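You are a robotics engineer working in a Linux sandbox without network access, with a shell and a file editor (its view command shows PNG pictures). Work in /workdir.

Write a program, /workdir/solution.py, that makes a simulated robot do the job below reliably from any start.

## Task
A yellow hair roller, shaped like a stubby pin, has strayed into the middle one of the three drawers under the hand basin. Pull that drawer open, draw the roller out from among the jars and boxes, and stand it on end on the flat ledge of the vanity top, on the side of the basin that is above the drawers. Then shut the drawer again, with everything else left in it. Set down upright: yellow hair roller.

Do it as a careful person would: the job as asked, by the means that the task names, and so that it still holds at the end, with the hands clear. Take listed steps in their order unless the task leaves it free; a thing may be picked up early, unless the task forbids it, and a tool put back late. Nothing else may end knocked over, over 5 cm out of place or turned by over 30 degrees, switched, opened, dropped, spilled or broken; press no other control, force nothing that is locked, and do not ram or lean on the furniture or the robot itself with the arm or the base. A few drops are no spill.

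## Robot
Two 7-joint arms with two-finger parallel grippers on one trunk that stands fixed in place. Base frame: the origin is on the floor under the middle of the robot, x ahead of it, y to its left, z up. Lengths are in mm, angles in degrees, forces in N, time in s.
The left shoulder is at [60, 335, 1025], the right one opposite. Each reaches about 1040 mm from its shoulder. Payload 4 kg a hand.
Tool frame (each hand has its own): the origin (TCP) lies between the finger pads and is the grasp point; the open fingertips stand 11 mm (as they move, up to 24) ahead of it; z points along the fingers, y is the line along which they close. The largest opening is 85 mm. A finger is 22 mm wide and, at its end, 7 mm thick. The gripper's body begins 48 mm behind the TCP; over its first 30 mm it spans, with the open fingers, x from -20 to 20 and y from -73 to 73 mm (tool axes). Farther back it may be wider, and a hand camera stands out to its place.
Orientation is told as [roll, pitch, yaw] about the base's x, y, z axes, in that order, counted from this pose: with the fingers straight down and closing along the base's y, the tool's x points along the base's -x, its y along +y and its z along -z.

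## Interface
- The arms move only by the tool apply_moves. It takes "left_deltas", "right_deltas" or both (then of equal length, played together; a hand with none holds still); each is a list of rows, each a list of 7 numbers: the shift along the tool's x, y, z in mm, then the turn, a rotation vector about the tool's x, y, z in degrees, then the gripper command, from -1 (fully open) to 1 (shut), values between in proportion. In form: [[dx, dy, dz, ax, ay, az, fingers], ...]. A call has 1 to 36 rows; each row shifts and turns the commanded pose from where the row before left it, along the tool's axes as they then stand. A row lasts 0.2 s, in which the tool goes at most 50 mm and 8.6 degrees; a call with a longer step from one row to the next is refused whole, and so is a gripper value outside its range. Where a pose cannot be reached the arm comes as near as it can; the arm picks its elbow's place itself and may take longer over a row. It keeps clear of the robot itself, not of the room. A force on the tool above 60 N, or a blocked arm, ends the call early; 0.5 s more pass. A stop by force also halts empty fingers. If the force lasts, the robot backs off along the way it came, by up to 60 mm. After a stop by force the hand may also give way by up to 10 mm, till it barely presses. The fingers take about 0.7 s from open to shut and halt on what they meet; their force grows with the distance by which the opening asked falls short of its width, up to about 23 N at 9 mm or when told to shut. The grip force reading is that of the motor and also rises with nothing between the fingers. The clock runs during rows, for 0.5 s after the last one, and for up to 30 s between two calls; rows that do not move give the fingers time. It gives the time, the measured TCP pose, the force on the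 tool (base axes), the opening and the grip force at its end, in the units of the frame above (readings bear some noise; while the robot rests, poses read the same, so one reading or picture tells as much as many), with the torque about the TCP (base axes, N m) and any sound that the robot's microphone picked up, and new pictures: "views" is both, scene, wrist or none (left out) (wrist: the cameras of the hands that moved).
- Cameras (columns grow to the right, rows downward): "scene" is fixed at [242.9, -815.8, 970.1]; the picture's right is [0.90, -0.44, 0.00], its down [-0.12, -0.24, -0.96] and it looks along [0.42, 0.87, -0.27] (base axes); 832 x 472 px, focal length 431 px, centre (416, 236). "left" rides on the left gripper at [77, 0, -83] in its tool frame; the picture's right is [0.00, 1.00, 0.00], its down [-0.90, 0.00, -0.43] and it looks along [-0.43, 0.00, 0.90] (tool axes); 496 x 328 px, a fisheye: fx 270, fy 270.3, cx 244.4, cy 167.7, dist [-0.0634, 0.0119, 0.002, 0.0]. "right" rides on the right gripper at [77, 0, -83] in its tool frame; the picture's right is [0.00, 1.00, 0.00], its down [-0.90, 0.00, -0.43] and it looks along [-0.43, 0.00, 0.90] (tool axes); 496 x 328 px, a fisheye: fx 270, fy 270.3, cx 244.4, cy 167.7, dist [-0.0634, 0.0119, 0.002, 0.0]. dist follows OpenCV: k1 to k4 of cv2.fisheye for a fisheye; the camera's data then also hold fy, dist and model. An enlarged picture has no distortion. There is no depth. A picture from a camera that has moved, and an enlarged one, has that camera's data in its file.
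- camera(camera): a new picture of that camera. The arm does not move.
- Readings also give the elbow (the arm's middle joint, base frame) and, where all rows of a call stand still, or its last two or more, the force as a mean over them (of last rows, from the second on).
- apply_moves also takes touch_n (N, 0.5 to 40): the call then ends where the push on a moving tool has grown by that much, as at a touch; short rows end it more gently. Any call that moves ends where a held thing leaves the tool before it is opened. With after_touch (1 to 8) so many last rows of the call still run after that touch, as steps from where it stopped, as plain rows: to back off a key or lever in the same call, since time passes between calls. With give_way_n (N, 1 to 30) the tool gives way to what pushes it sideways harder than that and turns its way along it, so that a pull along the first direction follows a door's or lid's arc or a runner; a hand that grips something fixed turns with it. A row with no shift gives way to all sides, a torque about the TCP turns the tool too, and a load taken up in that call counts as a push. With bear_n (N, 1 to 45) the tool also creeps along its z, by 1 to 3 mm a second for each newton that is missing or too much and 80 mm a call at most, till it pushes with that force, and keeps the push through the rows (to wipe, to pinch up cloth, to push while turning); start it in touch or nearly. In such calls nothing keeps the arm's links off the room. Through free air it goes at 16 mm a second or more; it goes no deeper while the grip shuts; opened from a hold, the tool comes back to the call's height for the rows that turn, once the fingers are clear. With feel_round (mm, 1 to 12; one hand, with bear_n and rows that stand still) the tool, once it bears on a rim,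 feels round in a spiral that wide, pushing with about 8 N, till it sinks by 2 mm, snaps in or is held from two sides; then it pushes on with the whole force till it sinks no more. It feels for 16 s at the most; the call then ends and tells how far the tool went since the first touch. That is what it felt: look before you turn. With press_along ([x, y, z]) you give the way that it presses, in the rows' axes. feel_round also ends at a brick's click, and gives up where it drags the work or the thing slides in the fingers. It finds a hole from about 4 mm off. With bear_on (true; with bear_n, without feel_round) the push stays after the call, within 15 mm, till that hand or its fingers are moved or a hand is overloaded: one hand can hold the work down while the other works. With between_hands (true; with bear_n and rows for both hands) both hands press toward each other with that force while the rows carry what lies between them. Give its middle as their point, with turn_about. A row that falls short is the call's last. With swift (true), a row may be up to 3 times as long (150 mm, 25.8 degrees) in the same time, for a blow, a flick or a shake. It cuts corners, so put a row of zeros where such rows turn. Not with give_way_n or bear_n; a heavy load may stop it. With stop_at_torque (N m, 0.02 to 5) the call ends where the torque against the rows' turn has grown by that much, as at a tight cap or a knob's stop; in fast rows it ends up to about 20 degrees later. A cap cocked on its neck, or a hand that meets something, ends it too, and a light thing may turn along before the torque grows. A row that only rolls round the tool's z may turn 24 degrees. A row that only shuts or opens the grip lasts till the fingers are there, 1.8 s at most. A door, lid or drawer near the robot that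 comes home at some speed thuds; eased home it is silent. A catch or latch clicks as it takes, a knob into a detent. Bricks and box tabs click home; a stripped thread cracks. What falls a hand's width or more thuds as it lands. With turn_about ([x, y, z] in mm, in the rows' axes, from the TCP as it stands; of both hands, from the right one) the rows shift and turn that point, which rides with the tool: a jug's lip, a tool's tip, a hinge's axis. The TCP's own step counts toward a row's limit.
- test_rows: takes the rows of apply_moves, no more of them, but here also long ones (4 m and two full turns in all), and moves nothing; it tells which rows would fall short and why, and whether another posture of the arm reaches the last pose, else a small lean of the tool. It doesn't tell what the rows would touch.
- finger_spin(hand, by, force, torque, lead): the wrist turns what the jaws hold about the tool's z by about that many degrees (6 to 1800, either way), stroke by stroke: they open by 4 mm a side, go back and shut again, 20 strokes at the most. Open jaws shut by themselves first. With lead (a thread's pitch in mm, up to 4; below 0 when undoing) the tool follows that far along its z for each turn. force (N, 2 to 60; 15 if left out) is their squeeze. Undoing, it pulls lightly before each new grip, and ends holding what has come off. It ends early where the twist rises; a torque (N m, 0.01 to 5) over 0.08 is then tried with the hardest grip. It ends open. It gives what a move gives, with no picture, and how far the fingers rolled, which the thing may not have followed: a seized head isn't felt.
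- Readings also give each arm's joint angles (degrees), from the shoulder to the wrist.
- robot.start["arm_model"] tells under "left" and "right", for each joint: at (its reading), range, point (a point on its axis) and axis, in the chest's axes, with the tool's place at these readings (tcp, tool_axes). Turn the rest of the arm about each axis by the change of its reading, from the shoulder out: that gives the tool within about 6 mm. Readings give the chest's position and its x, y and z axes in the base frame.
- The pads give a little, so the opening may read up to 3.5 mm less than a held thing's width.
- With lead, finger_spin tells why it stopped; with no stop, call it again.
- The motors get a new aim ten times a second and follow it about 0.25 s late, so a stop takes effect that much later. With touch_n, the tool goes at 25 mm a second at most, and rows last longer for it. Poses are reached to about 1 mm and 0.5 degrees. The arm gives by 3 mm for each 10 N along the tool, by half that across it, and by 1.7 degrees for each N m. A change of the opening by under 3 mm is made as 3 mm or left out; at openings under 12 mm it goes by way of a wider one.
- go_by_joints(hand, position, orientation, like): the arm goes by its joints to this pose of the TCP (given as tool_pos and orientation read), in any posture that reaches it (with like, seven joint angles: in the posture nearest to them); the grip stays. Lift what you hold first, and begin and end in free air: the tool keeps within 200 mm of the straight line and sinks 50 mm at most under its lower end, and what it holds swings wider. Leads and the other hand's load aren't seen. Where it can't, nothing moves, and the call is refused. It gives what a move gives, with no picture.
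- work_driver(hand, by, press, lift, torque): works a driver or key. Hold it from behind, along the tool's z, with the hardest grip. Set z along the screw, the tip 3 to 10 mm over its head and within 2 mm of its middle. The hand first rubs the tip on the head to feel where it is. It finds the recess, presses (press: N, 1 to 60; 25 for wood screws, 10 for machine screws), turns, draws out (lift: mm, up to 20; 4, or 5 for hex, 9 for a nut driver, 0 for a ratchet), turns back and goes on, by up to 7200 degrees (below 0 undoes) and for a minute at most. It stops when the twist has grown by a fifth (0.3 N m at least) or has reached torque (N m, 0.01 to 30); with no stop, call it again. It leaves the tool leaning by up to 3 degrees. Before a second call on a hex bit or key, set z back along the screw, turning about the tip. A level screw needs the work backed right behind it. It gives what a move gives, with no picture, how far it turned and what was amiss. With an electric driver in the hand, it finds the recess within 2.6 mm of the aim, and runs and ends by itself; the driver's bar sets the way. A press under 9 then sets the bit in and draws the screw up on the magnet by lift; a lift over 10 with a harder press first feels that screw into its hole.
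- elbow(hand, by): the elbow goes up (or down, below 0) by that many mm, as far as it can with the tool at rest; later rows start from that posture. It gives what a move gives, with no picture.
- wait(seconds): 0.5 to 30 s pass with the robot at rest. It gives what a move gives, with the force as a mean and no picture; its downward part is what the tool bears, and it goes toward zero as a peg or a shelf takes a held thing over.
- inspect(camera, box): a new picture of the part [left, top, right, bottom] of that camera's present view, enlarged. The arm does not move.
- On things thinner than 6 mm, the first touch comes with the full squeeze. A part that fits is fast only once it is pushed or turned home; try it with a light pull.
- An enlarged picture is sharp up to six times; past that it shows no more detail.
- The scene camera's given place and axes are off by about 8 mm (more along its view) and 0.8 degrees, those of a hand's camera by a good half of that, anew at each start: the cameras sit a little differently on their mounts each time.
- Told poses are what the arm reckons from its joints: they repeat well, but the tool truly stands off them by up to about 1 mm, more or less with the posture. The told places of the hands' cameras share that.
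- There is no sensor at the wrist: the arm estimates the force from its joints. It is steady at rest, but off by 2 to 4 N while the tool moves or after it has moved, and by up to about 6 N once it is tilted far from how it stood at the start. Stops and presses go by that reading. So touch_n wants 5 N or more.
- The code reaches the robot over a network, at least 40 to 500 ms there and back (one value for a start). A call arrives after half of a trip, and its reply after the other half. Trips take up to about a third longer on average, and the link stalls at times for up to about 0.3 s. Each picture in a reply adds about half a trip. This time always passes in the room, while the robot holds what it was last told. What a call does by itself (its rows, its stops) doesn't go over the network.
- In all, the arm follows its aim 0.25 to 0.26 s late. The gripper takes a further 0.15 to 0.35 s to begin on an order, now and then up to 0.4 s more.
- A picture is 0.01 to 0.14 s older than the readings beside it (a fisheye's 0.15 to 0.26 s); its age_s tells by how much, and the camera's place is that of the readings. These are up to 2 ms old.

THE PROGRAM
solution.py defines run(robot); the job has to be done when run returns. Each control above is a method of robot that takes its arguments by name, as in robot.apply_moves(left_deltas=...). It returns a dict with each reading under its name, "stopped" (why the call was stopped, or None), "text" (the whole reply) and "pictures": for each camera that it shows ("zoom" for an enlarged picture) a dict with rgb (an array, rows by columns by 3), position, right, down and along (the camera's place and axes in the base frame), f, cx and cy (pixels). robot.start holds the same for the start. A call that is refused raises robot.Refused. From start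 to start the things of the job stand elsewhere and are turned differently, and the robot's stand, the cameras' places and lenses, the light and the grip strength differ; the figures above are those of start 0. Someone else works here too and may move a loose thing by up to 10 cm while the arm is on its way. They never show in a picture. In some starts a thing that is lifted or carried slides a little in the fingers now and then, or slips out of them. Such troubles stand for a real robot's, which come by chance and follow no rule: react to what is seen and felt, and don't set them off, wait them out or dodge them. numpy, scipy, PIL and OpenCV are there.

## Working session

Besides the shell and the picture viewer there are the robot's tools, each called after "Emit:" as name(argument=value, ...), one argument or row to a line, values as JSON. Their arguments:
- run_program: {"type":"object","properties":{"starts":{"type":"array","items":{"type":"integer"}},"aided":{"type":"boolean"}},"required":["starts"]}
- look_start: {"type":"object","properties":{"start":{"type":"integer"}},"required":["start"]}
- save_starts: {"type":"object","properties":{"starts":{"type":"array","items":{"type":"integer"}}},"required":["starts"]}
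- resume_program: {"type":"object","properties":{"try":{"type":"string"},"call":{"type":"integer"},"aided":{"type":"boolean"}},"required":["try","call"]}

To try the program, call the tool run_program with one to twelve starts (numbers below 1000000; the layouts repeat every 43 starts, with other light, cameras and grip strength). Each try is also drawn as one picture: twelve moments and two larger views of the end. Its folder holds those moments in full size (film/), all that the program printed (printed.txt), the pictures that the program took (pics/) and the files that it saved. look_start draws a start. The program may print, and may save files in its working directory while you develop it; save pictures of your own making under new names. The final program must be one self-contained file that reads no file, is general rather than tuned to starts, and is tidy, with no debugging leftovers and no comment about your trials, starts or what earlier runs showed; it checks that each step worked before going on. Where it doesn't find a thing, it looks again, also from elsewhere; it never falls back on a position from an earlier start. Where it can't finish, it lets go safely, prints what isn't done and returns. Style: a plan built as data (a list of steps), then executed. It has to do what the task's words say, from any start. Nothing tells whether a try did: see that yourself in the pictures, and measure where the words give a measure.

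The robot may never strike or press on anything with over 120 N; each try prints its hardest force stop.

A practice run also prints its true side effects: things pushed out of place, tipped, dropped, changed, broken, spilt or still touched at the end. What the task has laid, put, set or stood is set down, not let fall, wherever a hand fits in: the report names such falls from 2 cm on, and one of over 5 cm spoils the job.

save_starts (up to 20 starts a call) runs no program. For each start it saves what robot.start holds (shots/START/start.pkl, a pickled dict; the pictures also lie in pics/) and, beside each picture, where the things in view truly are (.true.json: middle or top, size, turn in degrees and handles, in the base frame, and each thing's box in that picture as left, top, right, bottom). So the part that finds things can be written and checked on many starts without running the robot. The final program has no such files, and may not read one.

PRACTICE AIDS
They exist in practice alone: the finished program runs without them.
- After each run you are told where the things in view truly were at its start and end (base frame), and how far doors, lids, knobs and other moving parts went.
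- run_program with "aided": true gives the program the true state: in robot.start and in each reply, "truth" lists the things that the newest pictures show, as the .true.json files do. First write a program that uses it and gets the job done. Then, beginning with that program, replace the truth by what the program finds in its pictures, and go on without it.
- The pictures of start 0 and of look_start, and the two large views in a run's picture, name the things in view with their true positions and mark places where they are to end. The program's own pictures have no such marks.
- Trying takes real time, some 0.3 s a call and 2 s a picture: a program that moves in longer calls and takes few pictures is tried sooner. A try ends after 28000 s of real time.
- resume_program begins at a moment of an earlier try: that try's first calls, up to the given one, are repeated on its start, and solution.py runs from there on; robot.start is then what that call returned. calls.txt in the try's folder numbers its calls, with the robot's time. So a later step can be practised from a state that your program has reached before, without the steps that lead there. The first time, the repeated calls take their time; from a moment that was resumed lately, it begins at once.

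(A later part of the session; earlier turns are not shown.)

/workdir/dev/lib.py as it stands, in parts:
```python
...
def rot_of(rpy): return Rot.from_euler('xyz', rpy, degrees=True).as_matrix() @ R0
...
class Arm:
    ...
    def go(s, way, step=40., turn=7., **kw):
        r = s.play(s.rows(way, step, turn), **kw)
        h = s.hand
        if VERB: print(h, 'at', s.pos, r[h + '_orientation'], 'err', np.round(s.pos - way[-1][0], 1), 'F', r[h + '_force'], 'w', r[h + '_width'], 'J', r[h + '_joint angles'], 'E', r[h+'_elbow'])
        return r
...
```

View /tmp/m.png

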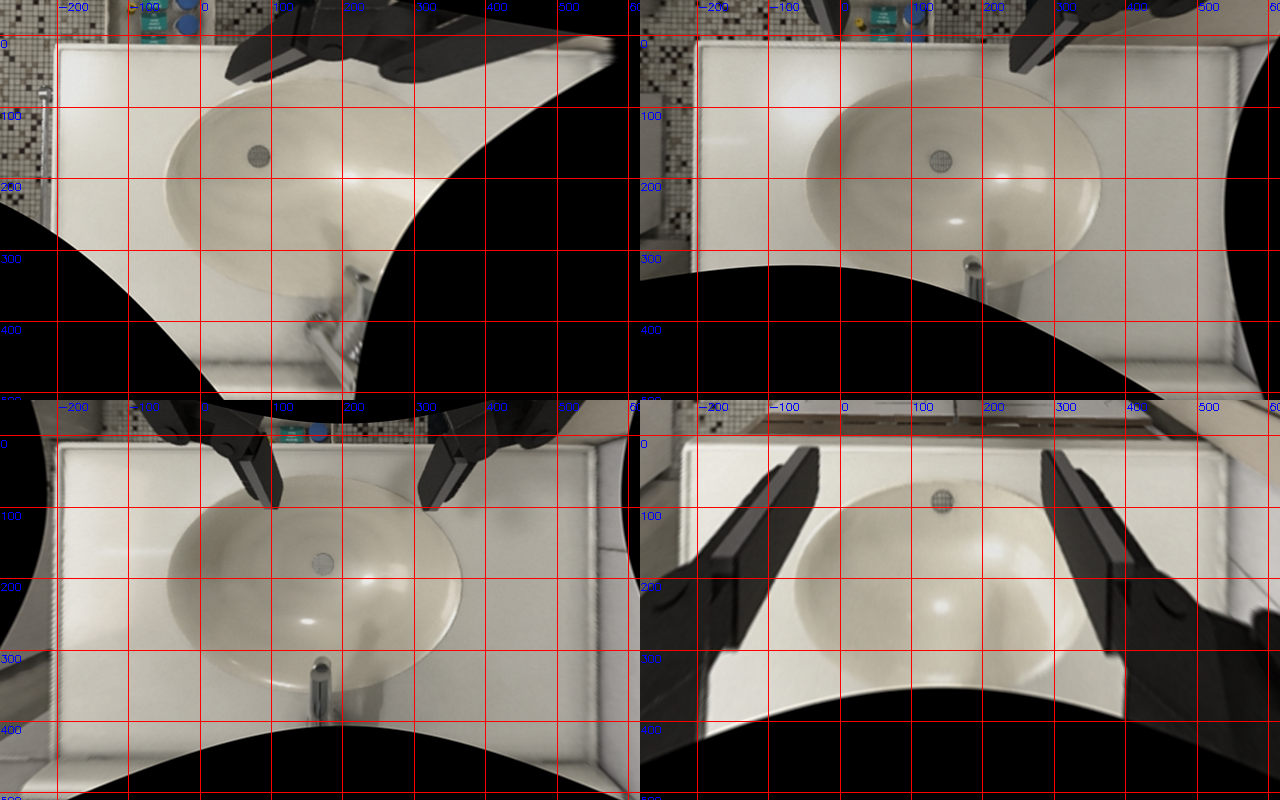

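```bash
cd /workdir; mkdir -p src; cat > src/a_head.py <<'EOF'
"""Take the yellow hair roller out of the vanity's middle drawer and stand it on the ledge.

The left hand does the work, guided by its own camera; the right hand keeps out of its way.
Lengths are in mm, angles in degrees, places in the robot's base frame.
"""
import itertools
from collections import namedtuple

import cv2
import numpy as np
from scipy.ndimage import map_coordinates
from scipy.optimize import least_squares, minimize
from scipy.spatial.transform import Rotation

X, Y, UP = np.eye(3)

# The roller: a spool that fills a cylinder of this size.
ROLLER_RADIUS, ROLLER_HALF = 14.0, 28.5
WAIST_RADIUS, FLANGE = 11.0, 5.0

# The vanity, measured from the middle drawer's knob (x into it, y to the left, z up).
KNOB_RADIUS, KNOB_HEIGHT, KNOB_SPACING = 16.0, 371.0, 209.0
TRAVEL = 288.0
FACE_X = 23.0
DRAWER_FLOOR, TOP_Z = -81.0, 409.0


class Trouble(Exception):
    """A step did not work."""


def unit(v):
    v = np.asarray(v, float)
    return v / np.maximum(np.linalg.norm(v, axis=-1, keepdims=True), 1e-9)


def turn(axis, degrees):
    return Rotation.from_rotvec(unit(axis) * np.radians(degrees)).as_matrix()


def tool_axes(roll, pitch, yaw):
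    """The tool's axes, as columns, for an orientation as the robot tells it."""
    return Rotation.from_euler("xyz", [roll, pitch, yaw], degrees=True).as_matrix() @ np.diag([-1.0, 1.0, -1.0])


def angle_between(a, b):
    return np.degrees(np.arccos(np.clip(np.sum(unit(a) * unit(b), axis=-1), -1, 1)))


def grid(*values):
    return np.array(list(itertools.product(*values)), float)


EOF
cat > src/b_see.py <<'EOF'
# ---------------------------------------------------------------- seeing

class View:
    """A picture with its camera."""

    def __init__(self, picture, correction=0.0):
        self.rgb = cv2.GaussianBlur(picture["rgb"].astype(np.float32), (0, 0), 0.7)
        self.position = np.asarray(picture["position"], float) + correction
        self.axes = np.array([picture[k] for k in ("right", "down", "along")], float)
        self.focal = np.array([picture["f"], picture.get("fy", picture["f"])])
        self.centre = np.array([picture["cx"], picture["cy"]]) - 0.5
        self.dist = picture["dist"] if picture.get("model") == "fisheye" else None

    def _stretch(self, angle):
        return 1 + sum(k * angle ** (2 * i + 2) for i, k in enumerate(self.dist))

    def project(self, points):
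        local = (np.asarray(points, float) - self.position) @ self.axes.T
        side, ahead = local[..., :2], local[..., 2:]
        if self.dist is None:
            return self.centre + self.focal * side / np.maximum(ahead, 1e-6)
        angle = np.minimum(np.arctan2(np.linalg.norm(side, axis=-1, keepdims=True), ahead), 1.6)
        return self.centre + self.focal * unit(side) * angle * self._stretch(angle)

    def rays(self, pixels):
        side = (np.asarray(pixels, float) - self.centre) / self.focal
        size = np.linalg.norm(side, axis=-1, keepdims=True)
        angle = np.arctan(size)
        if self.dist is not None:
            for _ in range(8):
                angle = size / self._stretch(angle)
        return np.concatenate([unit(side) * np.sin(angle), np.cos(angle)], axis=-1) @ self.axes

    def on_level(self, pixels, z):
        rays = self.rays(pixels)
        return self.position + rays * (z - self.position[2]) / np.minimum(rays[..., 2:], -1e-3)

    def sample(self, channel, points):
        """The channel's values where the points appear; nan outside the picture."""
        pixels = self.project(points)
        return map_coordinates(channel, [pixels[..., 1], pixels[..., 0]], order=1, cval=np.nan)

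    def log_grey(self):
        return np.log(self.rgb.mean(axis=2) + 8)

    def warmth(self):
        red, green, blue = np.moveaxis(self.rgb, 2, 0)
        return ((red + green) / 2 - blue) / ((red + green + blue) / 3 + 25)

    def yellowness(self):
        red, green, blue = np.moveaxis(self.rgb, 2, 0)
        return (np.minimum(red, green) - blue - np.abs(red - 1.15 * green) / 2) / (np.maximum(red, green) + 15)


def climb(score, tries, step):
    """The best of the tries, refined, with its score."""
    first = tries[np.argmax(score(tries))]
    simplex = np.vstack([first, first + step * np.eye(len(first))])
    best = minimize(lambda p: -score(p[None])[0], first, method="Nelder-Mead",
                    options=dict(initial_simplex=simplex, xatol=0.05, fatol=1e-5))
    return best.x, -best.fun


def camera_offset(view, tcp, axes, opening):
    """How far the hand camera sits from its told place (tool axes), by the edges of the open pads."""
    along = np.linspace(0.1, 0.9, 12)[:, None]
    tip = fingertip(opening)
    edges, outward = [], []
    for y in (-opening / 2, opening / 2):
        corner = np.array([-11.0, y, tip])
        edges += [corner + along * 22 * X, corner - along * 34 * UP]
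        outward += [np.tile(UP, (12, 1)), np.tile(-X, (12, 1))]
    edges, outward = np.vstack(edges), np.vstack(outward) * 1.5
    grey = view.log_grey()

    def score(offsets):
        light, dark = (view.sample(grey, tcp + (edges + s * outward - offsets[:, None]) @ axes.T) for s in (1, -1))
        return np.nan_to_num(np.tanh(light - dark)).mean(axis=1)

    steps = np.arange(-15, 15.1, 1.5)
    offset, contrast = climb(score, grid(steps, steps, steps), 1.0)
    return offset if contrast > 0.15 else None


def knob_contrast(view, warmth, centres, inner, outer):
    """How much warmer in colour a knob's head is than the drawer front round it."""
    angles = np.linspace(0, 2 * np.pi, 24, endpoint=False)[:, None]
    ring = np.cos(angles) * Y + np.sin(angles) * UP
    head, front = (view.sample(warmth, centres[:, None] + radius * ring) for radius in (inner, outer))
    return np.nan_to_num(np.clip(head - front, -0.12, 0.12)).mean(axis=1)


def find_knob_column(view):
    """The middle one of three knobs that stand one above the other, or None."""
    warmth = view.warmth()

    def score(places):
        each = [knob_contrast(view, warmth, np.c_[places, np.full(len(places), KNOB_HEIGHT + i * KNOB_SPACING)], 7, 30)
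                for i in (-1, 0, 1)]
        return np.mean(each, axis=0) + np.min(each, axis=0)

    place, contrast = climb(score, grid(np.arange(520, 950, 6), np.arange(-300, 450, 5)), 3.0)
    return np.r_[place, KNOB_HEIGHT] if contrast > 0.06 else None


def fit_knob(views, guess, within):
    """The middle of the knob's head near the guess, by its outline in the views, or None."""
    warmths = [view.warmth() for view in views]

    def score(centres):
        return np.mean([knob_contrast(view, warmth, centres, KNOB_RADIUS - gap, KNOB_RADIUS + gap)
                        for view, warmth in zip(views, warmths) for gap in (1.0, 2.5)], axis=0)

    steps = np.arange(-within, within + 0.1, 2.5)
    centre, contrast = climb(score, guess + grid(steps, steps, steps), 1.5)
    return centre if contrast > 0.025 else None


EOF
cat > src/c_hand0.py <<'EOF'
def linkage_angle(opening):
    return np.arccos((opening / 2 - 5.7) / 57.5) - np.radians(49.9)
def fingertip(opening):
    a = linkage_angle(opening)
    return 37 * np.sin(a) + 44 * np.cos(a) - 33
EOF
cat src/a_head.py src/b_see.py src/c_hand0.py > dev/cur.py; cat > dev/test_knob.py <<'EOF'
import sys,glob,pickle,time; sys.path.insert(0,'/workdir/dev')
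from cur import *
import cur
np.set_printoptions(precision=1,suppress=True,linewidth=200)
oc=cur.climb; last=[]
def cl(*a):
    r=oc(*a); last.append(round(r[1],3)); return r
cur.climb=cl
for f in sorted(glob.glob('/workdir/runs/00[89]_start*/log.pkl')):
    d=dict(pickle.load(open(f,'rb'))); t0=time.time(); last.clear()
    k=np.array([t for t in d['start']['truth'] if 'second' in t['name']][0]['handles'][0])
    def pose(n): return np.array(d[n]['left_tool_pos']),tool_axes(*d[n]['left_orientation'])
    offs=[camera_offset(View(d[n]['pictures']['left']),*pose(n),d[n]['left_width']) for n in ('far','near')]
    off=offs[1]
    V=lambda n,m=None: View(d[n]['pictures'].get('left') or d[n]['pictures']['zoom'],pose(m or n)[1]@off)
    c=find_knob_column(View(d['survey']['pictures']['left']))
    a=fit_knob([V('far')],c,25); b=fit_knob([V('far'),V('near')],a,10); e=fit_knob([V('far'),V('nearzoom','near')],a,10)
    k2=np.array([t for t in d['over']['truth'] if 'second' in t['name']][0]['handles'][0])
    g=fit_knob([V('k2near')],k2+[3,2,1],10)-k2 if 'k2near' in d else None
    print(f[18:26],offs[0]-off,off,'col',c-k,'far',a-k,'two',b-k,'zoom',e-k,g,last,round(time.time()-t0,1))
EOF
python3 dev/test_knob.py | sed 's/np.float64//g; s/[()]//g; s/  */ /g'
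```

```text
start0/l [-0.4 -0.3 -0.3] [-2.5 0.5 -3.9] col [-4.2 0.3 0. ] far [-2.3 -0.9 -0.2] two [-2.8 -1.5 1.9] zoom [ 0.7 -0.4 -1.8] [-2.6 0.4 -0.6] [0.674, 0.631, 0.206, 0.057, 0.064, 0.072, 0.08] 0.9
start1/l [-0.1 -0.2 0.1] [-2.7 0.9 1. ] col [-2.9 4. 0. ] far [10.4 -1.4 -8.4] two [ 5.4 0.4 -4.6] zoom [ 7.9 0.6 -5.7] [-0.1 1.6 -4.2] [0.68, 0.627, 0.216, 0.055, 0.062, 0.068, 0.076] 0.8
start10/ [ 0.1 -0.3 -0.2] [-9. 0.7 8.6] col [-8. -3.5 0. ] far [ 1.3 0.2 -0.9] two [ 4.2 0.8 -4.1] zoom [ 2.7 0.7 -1.9] [ 1.4 -1.6 -3.7] [0.738, 0.689, 0.198, 0.056, 0.067, 0.074, 0.079] 0.8
start11/ [0.1 0. 0.4] [2.6 0.4 1.7] col [0.3 2.2 0. ] far [-1.7 1.1 1.4] two [ 1. -1. -0.9] zoom [ 1.8 0.4 -1.3] None [0.672, 0.61, 0.22, 0.062, 0.064, 0.075] 0.8
start12/ [-0.1 -0. 0.2] [ 1.4 -1.9 -9. ] col [-2.1 2.3 0. ] far [ 3.9 -1.3 -2.5] two [ 3.2 -0.5 -2.7] zoom [ 3. -0.2 -1.3] [-11.2 0.1 0.7] [0.682, 0.625, 0.222, 0.059, 0.067, 0.074, 0.081] 0.8
start13/ [-0.4 0. 0.3] [ 3.1 -3.1 0.2] col [-0. 2.5 0. ] far [-4.7 -2.2 3.7] two [ 2. -1.6 -1.6] zoom [ 2.2 -1.3 -2.4] None [0.641, 0.588, 0.222, 0.055, 0.065, 0.072] 0.8
start2/l [ 0.2 0.2 -0.1] [ 1.5 4.2 -0.4] col [-3.3 4.4 0. ] far [ 4.4 5. -7.6] two [ 0.5 3.4 -2.1] zoom [ 3.6 3.6 -4.2] [ 2.9 3. -4.6] [0.651, 0.595, 0.225, 0.056, 0.063, 0.069, 0.078] 0.9
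start3/l [-0.2 0.1 -0.2] [ 2. -1.5 -9.4] col [0.1 1.2 0. ] far [ 10.3 -3.3 -11. ] two [ 0.9 -2.3 -0.6] zoom [ 6.1 -0.7 -5.1] [-7.3 -2.3 -1.3] [0.582, 0.532, 0.225, 0.055, 0.062, 0.065, 0.078] 0.8
start4/l [-0.3 0. 0.1] [2.9 4.4 0.8] col [ 5.8 -4.1 0. ] far [-7.5 -0. 7.8] two [ 2.3 -0.9 -1.8] zoom [ 3. 0.1 -2.4] [ 0.8 0.2 -1.8] [0.696, 0.665, 0.216, 0.059, 0.068, 0.075, 0.082] 0.8
start5/l [-0.2 -0. -0.1] [ 1.8 -2.2 -0.1] col [7.6 3.7 0. ] far [-0.6 0. 2.9] two [ 6.3 -1.6 -3.3] zoom [ 4.6 0.1 -2.3] None [0.748, 0.705, 0.217, 0.067, 0.065, 0.078] 0.8
start6/l [0. 0.2 0.3] [ 8.8 -1.8 -5.9] col [ 7. -3.2 0. ] far [ 3.9 -3.6 -0.9] two [ 2.7 -2. 0.6] zoom [ 3.8 -0.7 -0.5] [ 5.6 -2.5 -1.5] [0.678, 0.624, 0.218, 0.064, 0.065, 0.065, 0.079] 0.8
start7/l [-0.5 -0.2 -0.2] [ 0.1 -1.3 1.4] col [-4.8 -3.5 0. ] far [ 2.2 -1. -0.6] two [ 8.8 -2. -7.1] zoom [ 3.9 -0.7 -2.7] [-1.6 -2.6 -4.3] [0.661, 0.63, 0.218, 0.06, 0.067, 0.076, 0.077] 0.8
start8/l [ 0.1 -0.4 0.7] [-5.6 0.3 3.7] col [0.3 0.3 0. ] far [-0.5 -0.2 5.7] two [11. 0.2 -7.4] zoom [10.7 -0.1 -6.4] [ 1.2 -0. -1.6] [0.707, 0.67, 0.212, 0.058, 0.064, 0.072, 0.079] 0.8
start9/l [ 0.3 -0.3 0.2] [-1.6 -2.1 -0.4] col [-3.6 -0.5 0. ] far [10.2 -3. -9.1] two [ 6.9 -1.6 -6. ] zoom [ 7.9 -0.4 -6.7] [ 4.3 -1.2 -4.2] [0.65, 0.606, 0.222, 0.057, 0.065, 0.068, 0.076] 0.8
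```

```bash
cd /workdir; cat > src/c_roller.py <<'EOF'
Roller = namedtuple("Roller", "centre axis")


def cylinder_distance(along, across, half, radius):
    a, b = np.abs(along) - half, across - radius
    return np.hypot(np.maximum(a, 0), np.maximum(b, 0)) + np.minimum(np.maximum(a, b), 0)


def split_by_axis(points, roller):
    """The points' places along the roller's axis and their distances from it."""
    offset = points - roller.centre
    along = offset @ roller.axis
    return along, np.sqrt(np.maximum(np.sum(offset ** 2, axis=-1) - along ** 2, 0))


def yellow_outline(view, plausible):
    """Rays through the outline of the largest yellow patch whose direction is plausible, or None."""
    mask = cv2.resize(view.yellowness(), None, fx=2, fy=2, interpolation=cv2.INTER_LINEAR) > 0.27
    mask = cv2.morphologyEx(mask.astype(np.uint8), cv2.MORPH_CLOSE, np.ones((5, 5), np.uint8))
    patches = cv2.findContours(mask, cv2.RETR_EXTERNAL, cv2.CHAIN_APPROX_NONE)[0]
    for patch in sorted(patches, key=cv2.contourArea, reverse=True):
        pixels = patch[:, 0] / 2 - 0.25
        if cv2.contourArea(patch) > 150 and plausible(view.position, view.rays(pixels.mean(axis=0))):
            return view.rays(pixels[np.linspace(0, len(pixels) - 1, 70).astype(int)])
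    return None


def outline_misses(roller, sightings):
    """By how much each outline ray passes the spool (above 0) or cuts into it (below 0)."""
    depths = np.arange(-34, 34.1, 1.0)[:, None]
    misses = []
    for origin, rays in sightings:
        points = origin + ((rays @ (roller.centre - origin))[:, None, None] + depths) * rays[:, None]
        along, across = split_by_axis(points, roller)
        waist = cylinder_distance(along, across, ROLLER_HALF, WAIST_RADIUS)
        flange = cylinder_distance(np.abs(along) - ROLLER_HALF + FLANGE / 2, across, FLANGE / 2, ROLLER_RADIUS)
        misses.append(np.minimum(waist, flange).min(axis=1))
    return np.concatenate(misses)


def fit_roller(sightings, guess, shifts, turns, stiffness=0.0):
    """Shift and turn the guess along the given directions until it fits the outlines; gives it and its misfit."""
    shifts, turns = np.reshape(shifts, (-1, 3)), np.reshape(turns, (-1, 3))

    def moved(p):
        return Roller(guess.centre + p[:len(shifts)] @ shifts, unit(guess.axis + p[len(shifts):] @ turns / ROLLER_HALF))

    def residuals(p):
        misses = outline_misses(moved(p), sightings)
        # Where something hides a part of the roller, its outline cuts in: that counts for little.
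        return np.r_[np.where(misses < 0, 1.2 * np.tanh(misses / 1.2), misses), stiffness * p]

    start = np.zeros(len(shifts) + len(turns))
    fit = least_squares(lambda p: residuals(p - 100), start + 100, diff_step=0.004, loss="soft_l1", max_nfev=40)
    return moved(fit.x - 100), np.sqrt(np.mean(fit.fun[:-len(start)] ** 2))


def across_axis(axis):
    """Two directions at right angles to the axis; the first one is level."""
    level = unit(np.cross(UP, axis)) if abs(axis[2]) < 0.999 else X
    return np.array([level, np.cross(axis, level)])


def triangulate_roller(sightings):
    """The roller's pose from its outlines in two or more views, with the misfit."""
    normals = [np.eye(3) - np.outer(d, d) for d in (unit(rays.mean(axis=0)) for _, rays in sightings)]
    centre = np.linalg.solve(sum(normals), sum(n @ origin for n, (origin, _) in zip(normals, sightings)))
    axes = [UP] + [turn(UP, heading) @ X for heading in range(0, 180, 30)]
    axes += [turn(UP, heading) @ unit(X + UP) for heading in range(0, 360, 45)]
    guesses = sorted((Roller(centre, axis) for axis in axes), key=lambda g: np.abs(outline_misses(g, sightings)).mean())
    return min((fit_roller(sightings, g, np.eye(3), across_axis(g.axis)) for g in guesses[:5]), key=lambda f: f[1])


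EOF
cat src/a_head.py src/b_see.py src/c_hand0.py src/c_roller.py > dev/cur.py; cat > dev/t6.py <<'EOF'
def run(robot):
    L = Arm(robot, 'left'); log = []
    tr = {t['name']: t for t in robot.start['truth']}
    k2 = np.array(tr['vanity second drawer']['handles'][0]); L.grip = -1
    for n, p, R in (('A', k2 + [150, -100, 300], rot_of([0, 20, 50])), ('over', k2 + [160, -20, 250], rot_of([0, 0, 0])), ('over2', k2 + [160, -105, 190], rot_of([0, 0, 0])), ('over3', k2 + [200, -60, 170], rot_of([0, -10, 0]))):
        L.go([(p, R)]); log.append((n, robot.camera(camera='left')))
    c = np.array([t for n, r in log for t in r['truth'] if 'roller' in t['name']][-1]['centre'])
    from geo_inline import project
    pickle.dump(log, open('log.pkl', 'wb'))
EOF
python3 - <<'EOF'
s=open('/workdir/dev/t6.py').read().replace("    from geo_inline import project\n","""    u = project(log[-1][1]['pictures']['left'], c)[0]
    log.append(('zoom', robot.inspect(camera='left', box=[int(u[0] - 45), int(u[1] - 45), int(u[0] + 45), int(u[1] + 45)])))
""")
open('/workdir/dev/t6.py','w').write(s)
EOF
cat dev/lib.py dev/geo.py dev/t6.py > solution.py; tail -n 3 runs/009_start{5,11,13}/calls.txt
```

```text
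==> runs/009_start5/calls.txt <==
32 58.4 s wait
33 58.8 s camera
34 59.2 s camera

==> runs/009_start11/calls.txt <==
32 51.7 s wait
33 51.9 s camera
34 52.1 s camera

==> runs/009_start13/calls.txt <==
31 62.4 s wait
32 62.9 s camera
33 63.6 s camera
```

Emit:
resume_program(
  try="009_start5",
  call=44,
  aided=true,
)

```text
refused: call: 1 to 34 in that try
```

```bash
cd /workdir; ls; ls dev src runs | head -100; cat src/a_head.py src/b_see.py
```

```text
dev
pics
runs
shots
solution.py
src
start0
dev:
cur.py
geo.py
js.py
kin.py
lib.py
mont.py
t1.py
t2.py
t3.py
t4.py
t5.py
t6.py
test_knob.py

runs:
003_start0
004_start0
004_start1
004_start2
004_start3
005_start0
006_start10
006_start11
006_start12
006_start13
006_start4
006_start5
006_start6
006_start7
006_start8
006_start9
007_start0
007_start1
008_start0
008_start1
009_start10
009_start11
009_start12
009_start13
009_start2
009_start3
009_start4
009_start5
009_start6
009_start7
009_start8
009_start9
010_start4

src:
a_head.py
b_see.py
c_hand0.py
c_roller.py
"""Take the yellow hair roller out of the vanity's middle drawer and stand it on the ledge.

The left hand does the work, guided by its own camera; the right hand keeps out of its way.
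Lengths are in mm, angles in degrees, places in the robot's base frame.
"""
import itertools
from collections import namedtuple

import cv2
import numpy as np
from scipy.ndimage import map_coordinates
from scipy.optimize import least_squares, minimize
from scipy.spatial.transform import Rotation

X, Y, UP = np.eye(3)

# The roller: a spool that fills a cylinder of this size.
ROLLER_RADIUS, ROLLER_HALF = 14.0, 28.5
WAIST_RADIUS, FLANGE = 11.0, 5.0

# The vanity, measured from the middle drawer's knob (x into it, y to the left, z up).
KNOB_RADIUS, KNOB_HEIGHT, KNOB_SPACING = 16.0, 371.0, 209.0
TRAVEL = 288.0
FACE_X = 23.0
DRAWER_FLOOR, TOP_Z = -81.0, 409.0


class Trouble(Exception):
    """A step did not work."""


def unit(v):
    v = np.asarray(v, float)
    return v / np.maximum(np.linalg.norm(v, axis=-1, keepdims=True), 1e-9)


def turn(axis, degrees):
    return Rotation.from_rotvec(unit(axis) * np.radians(degrees)).as_matrix()


def tool_axes(roll, pitch, yaw):
    """The tool's axes, as columns, for an orientation as the robot tells it."""
    return Rotation.from_euler("xyz", [roll, pitch, yaw], degrees=True).as_matrix() @ np.diag([-1.0, 1.0, -1.0])


def angle_between(a, b):
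    return np.degrees(np.arccos(np.clip(np.sum(unit(a) * unit(b), axis=-1), -1, 1)))


def grid(*values):
    return np.array(list(itertools.product(*values)), float)


# ---------------------------------------------------------------- seeing

class View:
    """A picture with its camera."""

    def __init__(self, picture, correction=0.0):
        self.rgb = cv2.GaussianBlur(picture["rgb"].astype(np.float32), (0, 0), 0.7)
        self.position = np.asarray(picture["position"], float) + correction
        self.axes = np.array([picture[k] for k in ("right", "down", "along")], float)
        self.focal = np.array([picture["f"], picture.get("fy", picture["f"])])
        self.centre = np.array([picture["cx"], picture["cy"]]) - 0.5
        self.dist = picture["dist"] if picture.get("model") == "fisheye" else None

    def _stretch(self, angle):
        return 1 + sum(k * angle ** (2 * i + 2) for i, k in enumerate(self.dist))

    def project(self, points):
        local = (np.asarray(points, float) - self.position) @ self.axes.T
        side, ahead = local[..., :2], local[..., 2:]
        if self.dist is None:
            return self.centre + self.focal * side / np.maximum(ahead, 1e-6)
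        angle = np.minimum(np.arctan2(np.linalg.norm(side, axis=-1, keepdims=True), ahead), 1.6)
        return self.centre + self.focal * unit(side) * angle * self._stretch(angle)

    def rays(self, pixels):
        side = (np.asarray(pixels, float) - self.centre) / self.focal
        size = np.linalg.norm(side, axis=-1, keepdims=True)
        angle = np.arctan(size)
        if self.dist is not None:
            for _ in range(8):
                angle = size / self._stretch(angle)
        return np.concatenate([unit(side) * np.sin(angle), np.cos(angle)], axis=-1) @ self.axes

    def on_level(self, pixels, z):
        rays = self.rays(pixels)
        return self.position + rays * (z - self.position[2]) / np.minimum(rays[..., 2:], -1e-3)

    def sample(self, channel, points):
        """The channel's values where the points appear; nan outside the picture."""
        pixels = self.project(points)
        return map_coordinates(channel, [pixels[..., 1], pixels[..., 0]], order=1, cval=np.nan)

    def log_grey(self):
        return np.log(self.rgb.mean(axis=2) + 8)

    def warmth(self):
        red, green, blue = np.moveaxis(self.rgb, 2, 0)
        return ((red + green) / 2 - blue) / ((red + green + blue) / 3 + 25)

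    def yellowness(self):
        red, green, blue = np.moveaxis(self.rgb, 2, 0)
        return (np.minimum(red, green) - blue - np.abs(red - 1.15 * green) / 2) / (np.maximum(red, green) + 15)


def climb(score, tries, step):
    """The best of the tries, refined, with its score."""
    first = tries[np.argmax(score(tries))]
    simplex = np.vstack([first, first + step * np.eye(len(first))])
    best = minimize(lambda p: -score(p[None])[0], first, method="Nelder-Mead",
                    options=dict(initial_simplex=simplex, xatol=0.05, fatol=1e-5))
    return best.x, -best.fun


def camera_offset(view, tcp, axes, opening):
    """How far the hand camera sits from its told place (tool axes), by the edges of the open pads."""
    along = np.linspace(0.1, 0.9, 12)[:, None]
    tip = fingertip(opening)
    edges, outward = [], []
    for y in (-opening / 2, opening / 2):
        corner = np.array([-11.0, y, tip])
        edges += [corner + along * 22 * X, corner - along * 34 * UP]
        outward += [np.tile(UP, (12, 1)), np.tile(-X, (12, 1))]
    edges, outward = np.vstack(edges), np.vstack(outward) * 1.5
    grey = view.log_grey()

    def score(offsets):
        light, dark = (view.sample(grey, tcp + (edges + s * outward - offsets[:, None]) @ axes.T) for s in (1, -1))
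        return np.nan_to_num(np.tanh(light - dark)).mean(axis=1)

    steps = np.arange(-15, 15.1, 1.5)
    offset, contrast = climb(score, grid(steps, steps, steps), 1.0)
    return offset if contrast > 0.15 else None


def knob_contrast(view, warmth, centres, inner, outer):
    """How much warmer in colour a knob's head is than the drawer front round it."""
    angles = np.linspace(0, 2 * np.pi, 24, endpoint=False)[:, None]
    ring = np.cos(angles) * Y + np.sin(angles) * UP
    head, front = (view.sample(warmth, centres[:, None] + radius * ring) for radius in (inner, outer))
    return np.nan_to_num(np.clip(head - front, -0.12, 0.12)).mean(axis=1)


def find_knob_column(view):
    """The middle one of three knobs that stand one above the other, or None."""
    warmth = view.warmth()

    def score(places):
        each = [knob_contrast(view, warmth, np.c_[places, np.full(len(places), KNOB_HEIGHT + i * KNOB_SPACING)], 7, 30)
                for i in (-1, 0, 1)]
        return np.mean(each, axis=0) + np.min(each, axis=0)

    place, contrast = climb(score, grid(np.arange(520, 950, 6), np.arange(-300, 450, 5)), 3.0)
    return np.r_[place, KNOB_HEIGHT] if contrast > 0.06 else None


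def fit_knob(views, guess, within):
    """The middle of the knob's head near the guess, by its outline in the views, or None."""
    warmths = [view.warmth() for view in views]

    def score(centres):
        return np.mean([knob_contrast(view, warmth, centres, KNOB_RADIUS - gap, KNOB_RADIUS + gap)
                        for view, warmth in zip(views, warmths) for gap in (1.0, 2.5)], axis=0)

    steps = np.arange(-within, within + 0.1, 2.5)
    centre, contrast = climb(score, guess + grid(steps, steps, steps), 1.5)
    return centre if contrast > 0.025 else None
```

```bash
cd /workdir; cat src/c_hand0.py src/c_roller.py; cat dev/lib.py dev/t6.py; cat dev/t4.py
```

```text
def linkage_angle(opening):
    return np.arccos((opening / 2 - 5.7) / 57.5) - np.radians(49.9)
def fingertip(opening):
    a = linkage_angle(opening)
    return 37 * np.sin(a) + 44 * np.cos(a) - 33
Roller = namedtuple("Roller", "centre axis")


def cylinder_distance(along, across, half, radius):
    a, b = np.abs(along) - half, across - radius
    return np.hypot(np.maximum(a, 0), np.maximum(b, 0)) + np.minimum(np.maximum(a, b), 0)


def split_by_axis(points, roller):
    """The points' places along the roller's axis and their distances from it."""
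    offset = points - roller.centre
    along = offset @ roller.axis
    return along, np.sqrt(np.maximum(np.sum(offset ** 2, axis=-1) - along ** 2, 0))


def yellow_outline(view, plausible):
    """Rays through the outline of the largest yellow patch whose direction is plausible, or None."""
    mask = cv2.resize(view.yellowness(), None, fx=2, fy=2, interpolation=cv2.INTER_LINEAR) > 0.27
    mask = cv2.morphologyEx(mask.astype(np.uint8), cv2.MORPH_CLOSE, np.ones((5, 5), np.uint8))
    patches = cv2.findContours(mask, cv2.RETR_EXTERNAL, cv2.CHAIN_APPROX_NONE)[0]
    for patch in sorted(patches, key=cv2.contourArea, reverse=True):
        pixels = patch[:, 0] / 2 - 0.25
        if cv2.contourArea(patch) > 150 and plausible(view.position, view.rays(pixels.mean(axis=0))):
            return view.rays(pixels[np.linspace(0, len(pixels) - 1, 70).astype(int)])
    return None


def outline_misses(roller, sightings):
    """By how much each outline ray passes the spool (above 0) or cuts into it (below 0)."""
    depths = np.arange(-34, 34.1, 1.0)[:, None]
    misses = []
    for origin, rays in sightings:
        points = origin + ((rays @ (roller.centre - origin))[:, None, None] + depths) * rays[:, None]
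        along, across = split_by_axis(points, roller)
        waist = cylinder_distance(along, across, ROLLER_HALF, WAIST_RADIUS)
        flange = cylinder_distance(np.abs(along) - ROLLER_HALF + FLANGE / 2, across, FLANGE / 2, ROLLER_RADIUS)
        misses.append(np.minimum(waist, flange).min(axis=1))
    return np.concatenate(misses)


def fit_roller(sightings, guess, shifts, turns, stiffness=0.0):
    """Shift and turn the guess along the given directions until it fits the outlines; gives it and its misfit."""
    shifts, turns = np.reshape(shifts, (-1, 3)), np.reshape(turns, (-1, 3))

    def moved(p):
        return Roller(guess.centre + p[:len(shifts)] @ shifts, unit(guess.axis + p[len(shifts):] @ turns / ROLLER_HALF))

    def residuals(p):
        misses = outline_misses(moved(p), sightings)
        # Where something hides a part of the roller, its outline cuts in: that counts for little.
        return np.r_[np.where(misses < 0, 1.2 * np.tanh(misses / 1.2), misses), stiffness * p]

    start = np.zeros(len(shifts) + len(turns))
    fit = least_squares(lambda p: residuals(p - 100), start + 100, diff_step=0.004, loss="soft_l1", max_nfev=40)
    return moved(fit.x - 100), np.sqrt(np.mean(fit.fun[:-len(start)] ** 2))


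def across_axis(axis):
    """Two directions at right angles to the axis; the first one is level."""
    level = unit(np.cross(UP, axis)) if abs(axis[2]) < 0.999 else X
    return np.array([level, np.cross(axis, level)])


def triangulate_roller(sightings):
    """The roller's pose from its outlines in two or more views, with the misfit."""
    normals = [np.eye(3) - np.outer(d, d) for d in (unit(rays.mean(axis=0)) for _, rays in sightings)]
    centre = np.linalg.solve(sum(normals), sum(n @ origin for n, (origin, _) in zip(normals, sightings)))
    axes = [UP] + [turn(UP, heading) @ X for heading in range(0, 180, 30)]
    axes += [turn(UP, heading) @ unit(X + UP) for heading in range(0, 360, 45)]
    guesses = sorted((Roller(centre, axis) for axis in axes), key=lambda g: np.abs(outline_misses(g, sightings)).mean())
    return min((fit_roller(sightings, g, np.eye(3), across_axis(g.axis)) for g in guesses[:5]), key=lambda f: f[1])


import numpy as np, cv2, pickle, json
VERB = False
from scipy.spatial.transform import Rotation as Rot
R0 = np.diag([-1.0, 1.0, -1.0])
def rot_of(rpy): return Rot.from_euler('xyz', rpy, degrees=True).as_matrix() @ R0
def rpy_of(R): return Rot.from_matrix(R @ R0.T).as_euler('xyz', degrees=True)
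class Arm:
    def __init__(s, robot, hand):
        s.robot, s.hand = robot, hand
        s.last = robot.start; s.grip = -1.0
    @property
    def pos(s): return np.array(s.last[s.hand + '_tool_pos'], float)
    @property
    def rot(s): return rot_of(s.last[s.hand + '_orientation'])
    def rows(s, way, step=40., turn=7., grip=None):
        g = s.grip if grip is None else grip
        p, R = s.pos, s.rot; out = []
        for q, Q in way:
            q = np.array(q, float); Q = R if Q is None else Q
            rv = Rot.from_matrix(R.T @ Q).as_rotvec()
            n = int(max(1, np.ceil(np.linalg.norm(q - p) / step), np.ceil(np.degrees(np.linalg.norm(rv)) / turn)))
            for i in range(n):
                Ri = R @ Rot.from_rotvec(rv * i / n).as_matrix()
                out.append([*map(float, Ri.T @ (q - p) / n), *map(float, np.degrees(rv) / n), g])
            p, R = q, Q
        return out
    def play(s, rows, **kw):
        for i in range(0, len(rows), 36):
            s.last = s.robot.apply_moves(**{s.hand + '_deltas': rows[i:i + 36]}, **kw)
            if s.last['stopped']: break
        return s.last
    def go(s, way, step=40., turn=7., **kw):
        r = s.play(s.rows(way, step, turn), **kw)
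        h = s.hand
        if VERB: print(h, 'at', s.pos, r[h + '_orientation'], 'err', np.round(s.pos - way[-1][0], 1), 'F', r[h + '_force'], 'w', r[h + '_width'], 'J', r[h + '_joint angles'], 'E', r[h+'_elbow'])
        return r
    def fingers(s, g):
        s.grip = g
        r = s.play([[0, 0, 0, 0, 0, 0, g]])
        if VERB: print("fingers", g, r[s.hand + '_width'], r[s.hand + '_grip_force'], r[s.hand+'_force'])
        return r
def run(robot):
    L = Arm(robot, 'left'); log = []
    tr = {t['name']: t for t in robot.start['truth']}
    k2 = np.array(tr['vanity second drawer']['handles'][0]); L.grip = -1
    for n, p, R in (('A', k2 + [150, -100, 300], rot_of([0, 20, 50])), ('over', k2 + [160, -20, 250], rot_of([0, 0, 0])), ('over2', k2 + [160, -105, 190], rot_of([0, 0, 0])), ('over3', k2 + [200, -60, 170], rot_of([0, -10, 0]))):
        L.go([(p, R)]); log.append((n, robot.camera(camera='left')))
    c = np.array([t for n, r in log for t in r['truth'] if 'roller' in t['name']][-1]['centre'])
    u = project(log[-1][1]['pictures']['left'], c)[0]
    log.append(('zoom', robot.inspect(camera='left', box=[int(u[0] - 45), int(u[1] - 45), int(u[0] + 45), int(u[1] + 45)])))
    pickle.dump(log, open('log.pkl', 'wb'))
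def G(yaw, tilt): return rot_of([0, tilt, yaw])
def run(robot):
    try: run2(robot)
    except SystemExit: print('ABORT')
def run2(robot):
    L = Arm(robot, 'left'); Rr = Arm(robot, 'right')
    tr = {t['name']: t for t in robot.start['truth']}
    k = np.array(tr['vanity second drawer']['handles'][0])
    log = []
    def keep(name, r):
        log.append((name, r)); pickle.dump(log, open('log.pkl', 'wb'))
        for t in r.get('truth', []): tr[t['name']] = t
        for l in r['text'].split('\n'):
            if 'reach' in l or 'sound' in l or 'heard' in l or 'leant' in l: print(name, l)
        if 'out of reach' in r['text'] or (r['stopped'] and name not in ('touch','set','home')):
            print(name, r['stopped'], r['left_tool_pos'], r['left_width'])
            log.append(('a1', robot.camera(camera='left'))); robot.wait(seconds=2)
            log.append(('a2', robot.camera(camera='left'))); log.append(('a3', robot.camera(camera='scene'))); pickle.dump(log, open('log.pkl', 'wb'))
            raise SystemExit
        return r
    def rol(name):
        t = tr.get('yellow hair roller'); r = L.last
        open('rol.txt','a').write(str((name, L.pos.tolist(), r['left_width'], r['left_grip_force'], r['left_force'], t['centre'], t['tilt']))+'\n')
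    keep('start', robot.start)
    Rr.go([((400, -420, 1030), None)]); L.last = Rr.last
    L.last = keep('gbj', robot.go_by_joints(hand='left', position=[420, 60, 760], orientation=[0, -25, 0], like=[15, 45, -25, 120, 130, 25, 40]))
    keep('survey', robot.camera(camera='left'))
    R = rot_of([0, -35, 0]); z = R[:, 2]
    keep('far', L.go([(k - 250 * z, R)], views='wrist'))
    keep('near', L.go([(k - 70 * z, R)], views='wrist'))
    keep('nearzoom', robot.inspect(camera='left', box=[164, 80, 324, 240]))
    keep('fingerzoom', robot.inspect(camera='left', box=[94, 150, 394, 320]))
    L.fingers(-0.3)
    keep('half', robot.camera(camera='left'))
    keep('at', L.go([(k + [-8, 0, 0], R)], step=20))
    r = keep('touch', L.go([(k + [12, 0, 0], R)], step=3, touch_n=6, views='wrist'))
    L.go([(k + [-1, 0, 0], R)], step=20)
    L.fingers(1)
    r = keep('pull', L.go([(k + [-286, 0, 0], R)], step=15, give_way_n=5))
    k2 = L.pos
    L.fingers(-0.3)
    p = L.pos
    keep('up', L.go([(p - 30 * z + [0, 0, 30], rot_of([0, -25, 0])), (p + [-10, 0, 170], rot_of([0, -20, 0]))]))
    if L.pos[2] < 510: return
    L.grip = -1
    keep('over', L.go([((k2[0] + 150, k[1] - 30, 620), rot_of([0, 0, 0]))], views='wrist'))
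    c = np.array(tr['yellow hair roller']['centre']); rol('over')
    R = G(90, 35); L.grip = -0.17
    for h in (560, 470, 395):
        keep('h%d' % h, L.go([((c[0], c[1] + 11, h), R)], views='wrist')); rol(h)
        keep('z%d' % h, robot.inspect(camera='left', box=[184, 150, 304, 270]))
        c = np.array(tr['yellow hair roller']['centre'])
    keep('down', L.go([((c[0], c[1] + 11, 326), R)], step=15, views='wrist')); rol('down')
    L.fingers(1); keep('gripped', robot.camera(camera='left')); rol('grip')
    for h in (360, 480, 700, 870):
        keep('l%d' % h, L.go([((c[0], c[1] + 11, h), R)], step=25, views='wrist')); rol(h)
    keep('inhand', robot.inspect(camera='left', box=[184, 150, 304, 290]))
    R = G(150, 35); goal = np.array([k[0] + 105, k[1] - 125, 780]); off = -11 * np.array([np.cos(np.radians(-30)), np.sin(np.radians(-30)), 0])
    keep('above', L.go([(goal + off + [0, 0, 70], R)], step=25, views='both')); rol('above')
    keep('set', L.go([(goal + off + [0, 0, 25], R)], step=3, touch_n=6, views='both')); rol('set')
    L.fingers(-0.3)
    keep('rel', L.go([(L.pos + [0, 0, 90], R)], step=20, views='both')); rol('rel')
    keep('relzoom', robot.inspect(camera='left', box=[184, 150, 304, 270]))
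    keep('back', L.go([((k[0] - 150, k[1] - 60, 900), G(90, 20)), ((440, 60, 800), G(0, -10))]))
    L.last = keep('gbj2', robot.go_by_joints(hand='left', position=[420, 60, 760], orientation=[0, -25, 0], like=[15, 45, -25, 120, 130, 25, 40]))
    keep('survey2', robot.camera(camera='left'))
    R = rot_of([0, -35, 0]); z = R[:, 2]
    keep('k2far', L.go([(k2 + [-10, 0, 170], rot_of([0, -20, 0]))], views='wrist'))
    keep('k2near', L.go([(k2 - 30 * z + [0, 0, 30], rot_of([0, -25, 0]))], views='wrist'))
    keep('k2', L.go([(k2, R)], step=15, views='wrist'))
    L.fingers(1)
    r = keep('push', L.go([(k + [-25, 0, 0], R)], step=15, give_way_n=5))
    r = keep('home', L.go([(k + [8, 0, 0], R)], step=1.5, touch_n=15, views='wrist'))
    L.fingers(-0.3)
    keep('end', L.go([(k - 150 * z, R)], views='wrist'))
```

Emit:
resume_program(
  try="009_start5",
  call=34,
  aided=true,
)

```text
start 5: the program ran to its end; ended at 70 s after 9 calls; force stops 0; side effects: yellow hair roller tipped; picture: runs/011_start5/film.png
truly, at the start (base frame, mm): vanity second drawer middle [913.0, 57.0, 344.0], slid to 0.0 (shut 0.0, open 288.0); vanity top top [981.0, -73.0, 780.0], turned -90.0 degrees
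truly, at the end (base frame, mm): vanity second drawer middle [635.0, 57.0, 344.0], slid to 278.4 (shut 0.0, open 288.0); yellow hair roller middle [645.0, -10.0, 303.0], turned -69.0 degrees; vanity top top [981.0, -73.0, 780.0], turned -90.0 degrees; cotton buds middle [696.0, 55.0, 310.0], turned -88.0 degrees; cotton buds middle [625.0, 56.0, 310.0], turned -87.0 degrees; vanity top drawer middle [902.0, 57.0, 541.0], slid to 0.0 (shut 0.0, open 288.0); sticking plasters middle [802.0, -40.0, 340.0], turned -90.0 degrees; lid middle [640.0, 161.0, 354.0], turned -53.0 degrees; sticking plasters middle [802.0, 60.0, 340.0], turned -90.0 degrees; cotton buds middle [551.0, 58.0, 310.0], turned -90.0 degrees; lid middle [556.0, 159.0, 354.0], turned -54.0 degrees; cold cream middle [640.0, 161.0, 324.0], turned -53.0 degrees; sticking plasters middle [802.0, 160.0, 340.0], turned -90.0 degrees; cold cream middle [556.0, 159.0, 324.0], turned -54.0 degrees
truly, parts that move: vanity second drawer slides from 0 (shut) to 288 (open) mm: 0 at the start, 0 to 278.4 on the way, 278.4 at the end; vanity top drawer slides from 0 (shut) to 288 (open) mm: 0 at the start, 0 to 0 on the way, 0 at the end; vanity door turns from 0 (shut) to 92 (open) degrees: 0 at the start, 0 to 0 on the way, 0 at the end; vanity lowest drawer slides from 0 (shut) to 288 (open) mm: 0 at the start, 0 to 0 on the way, 0 at the end
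```

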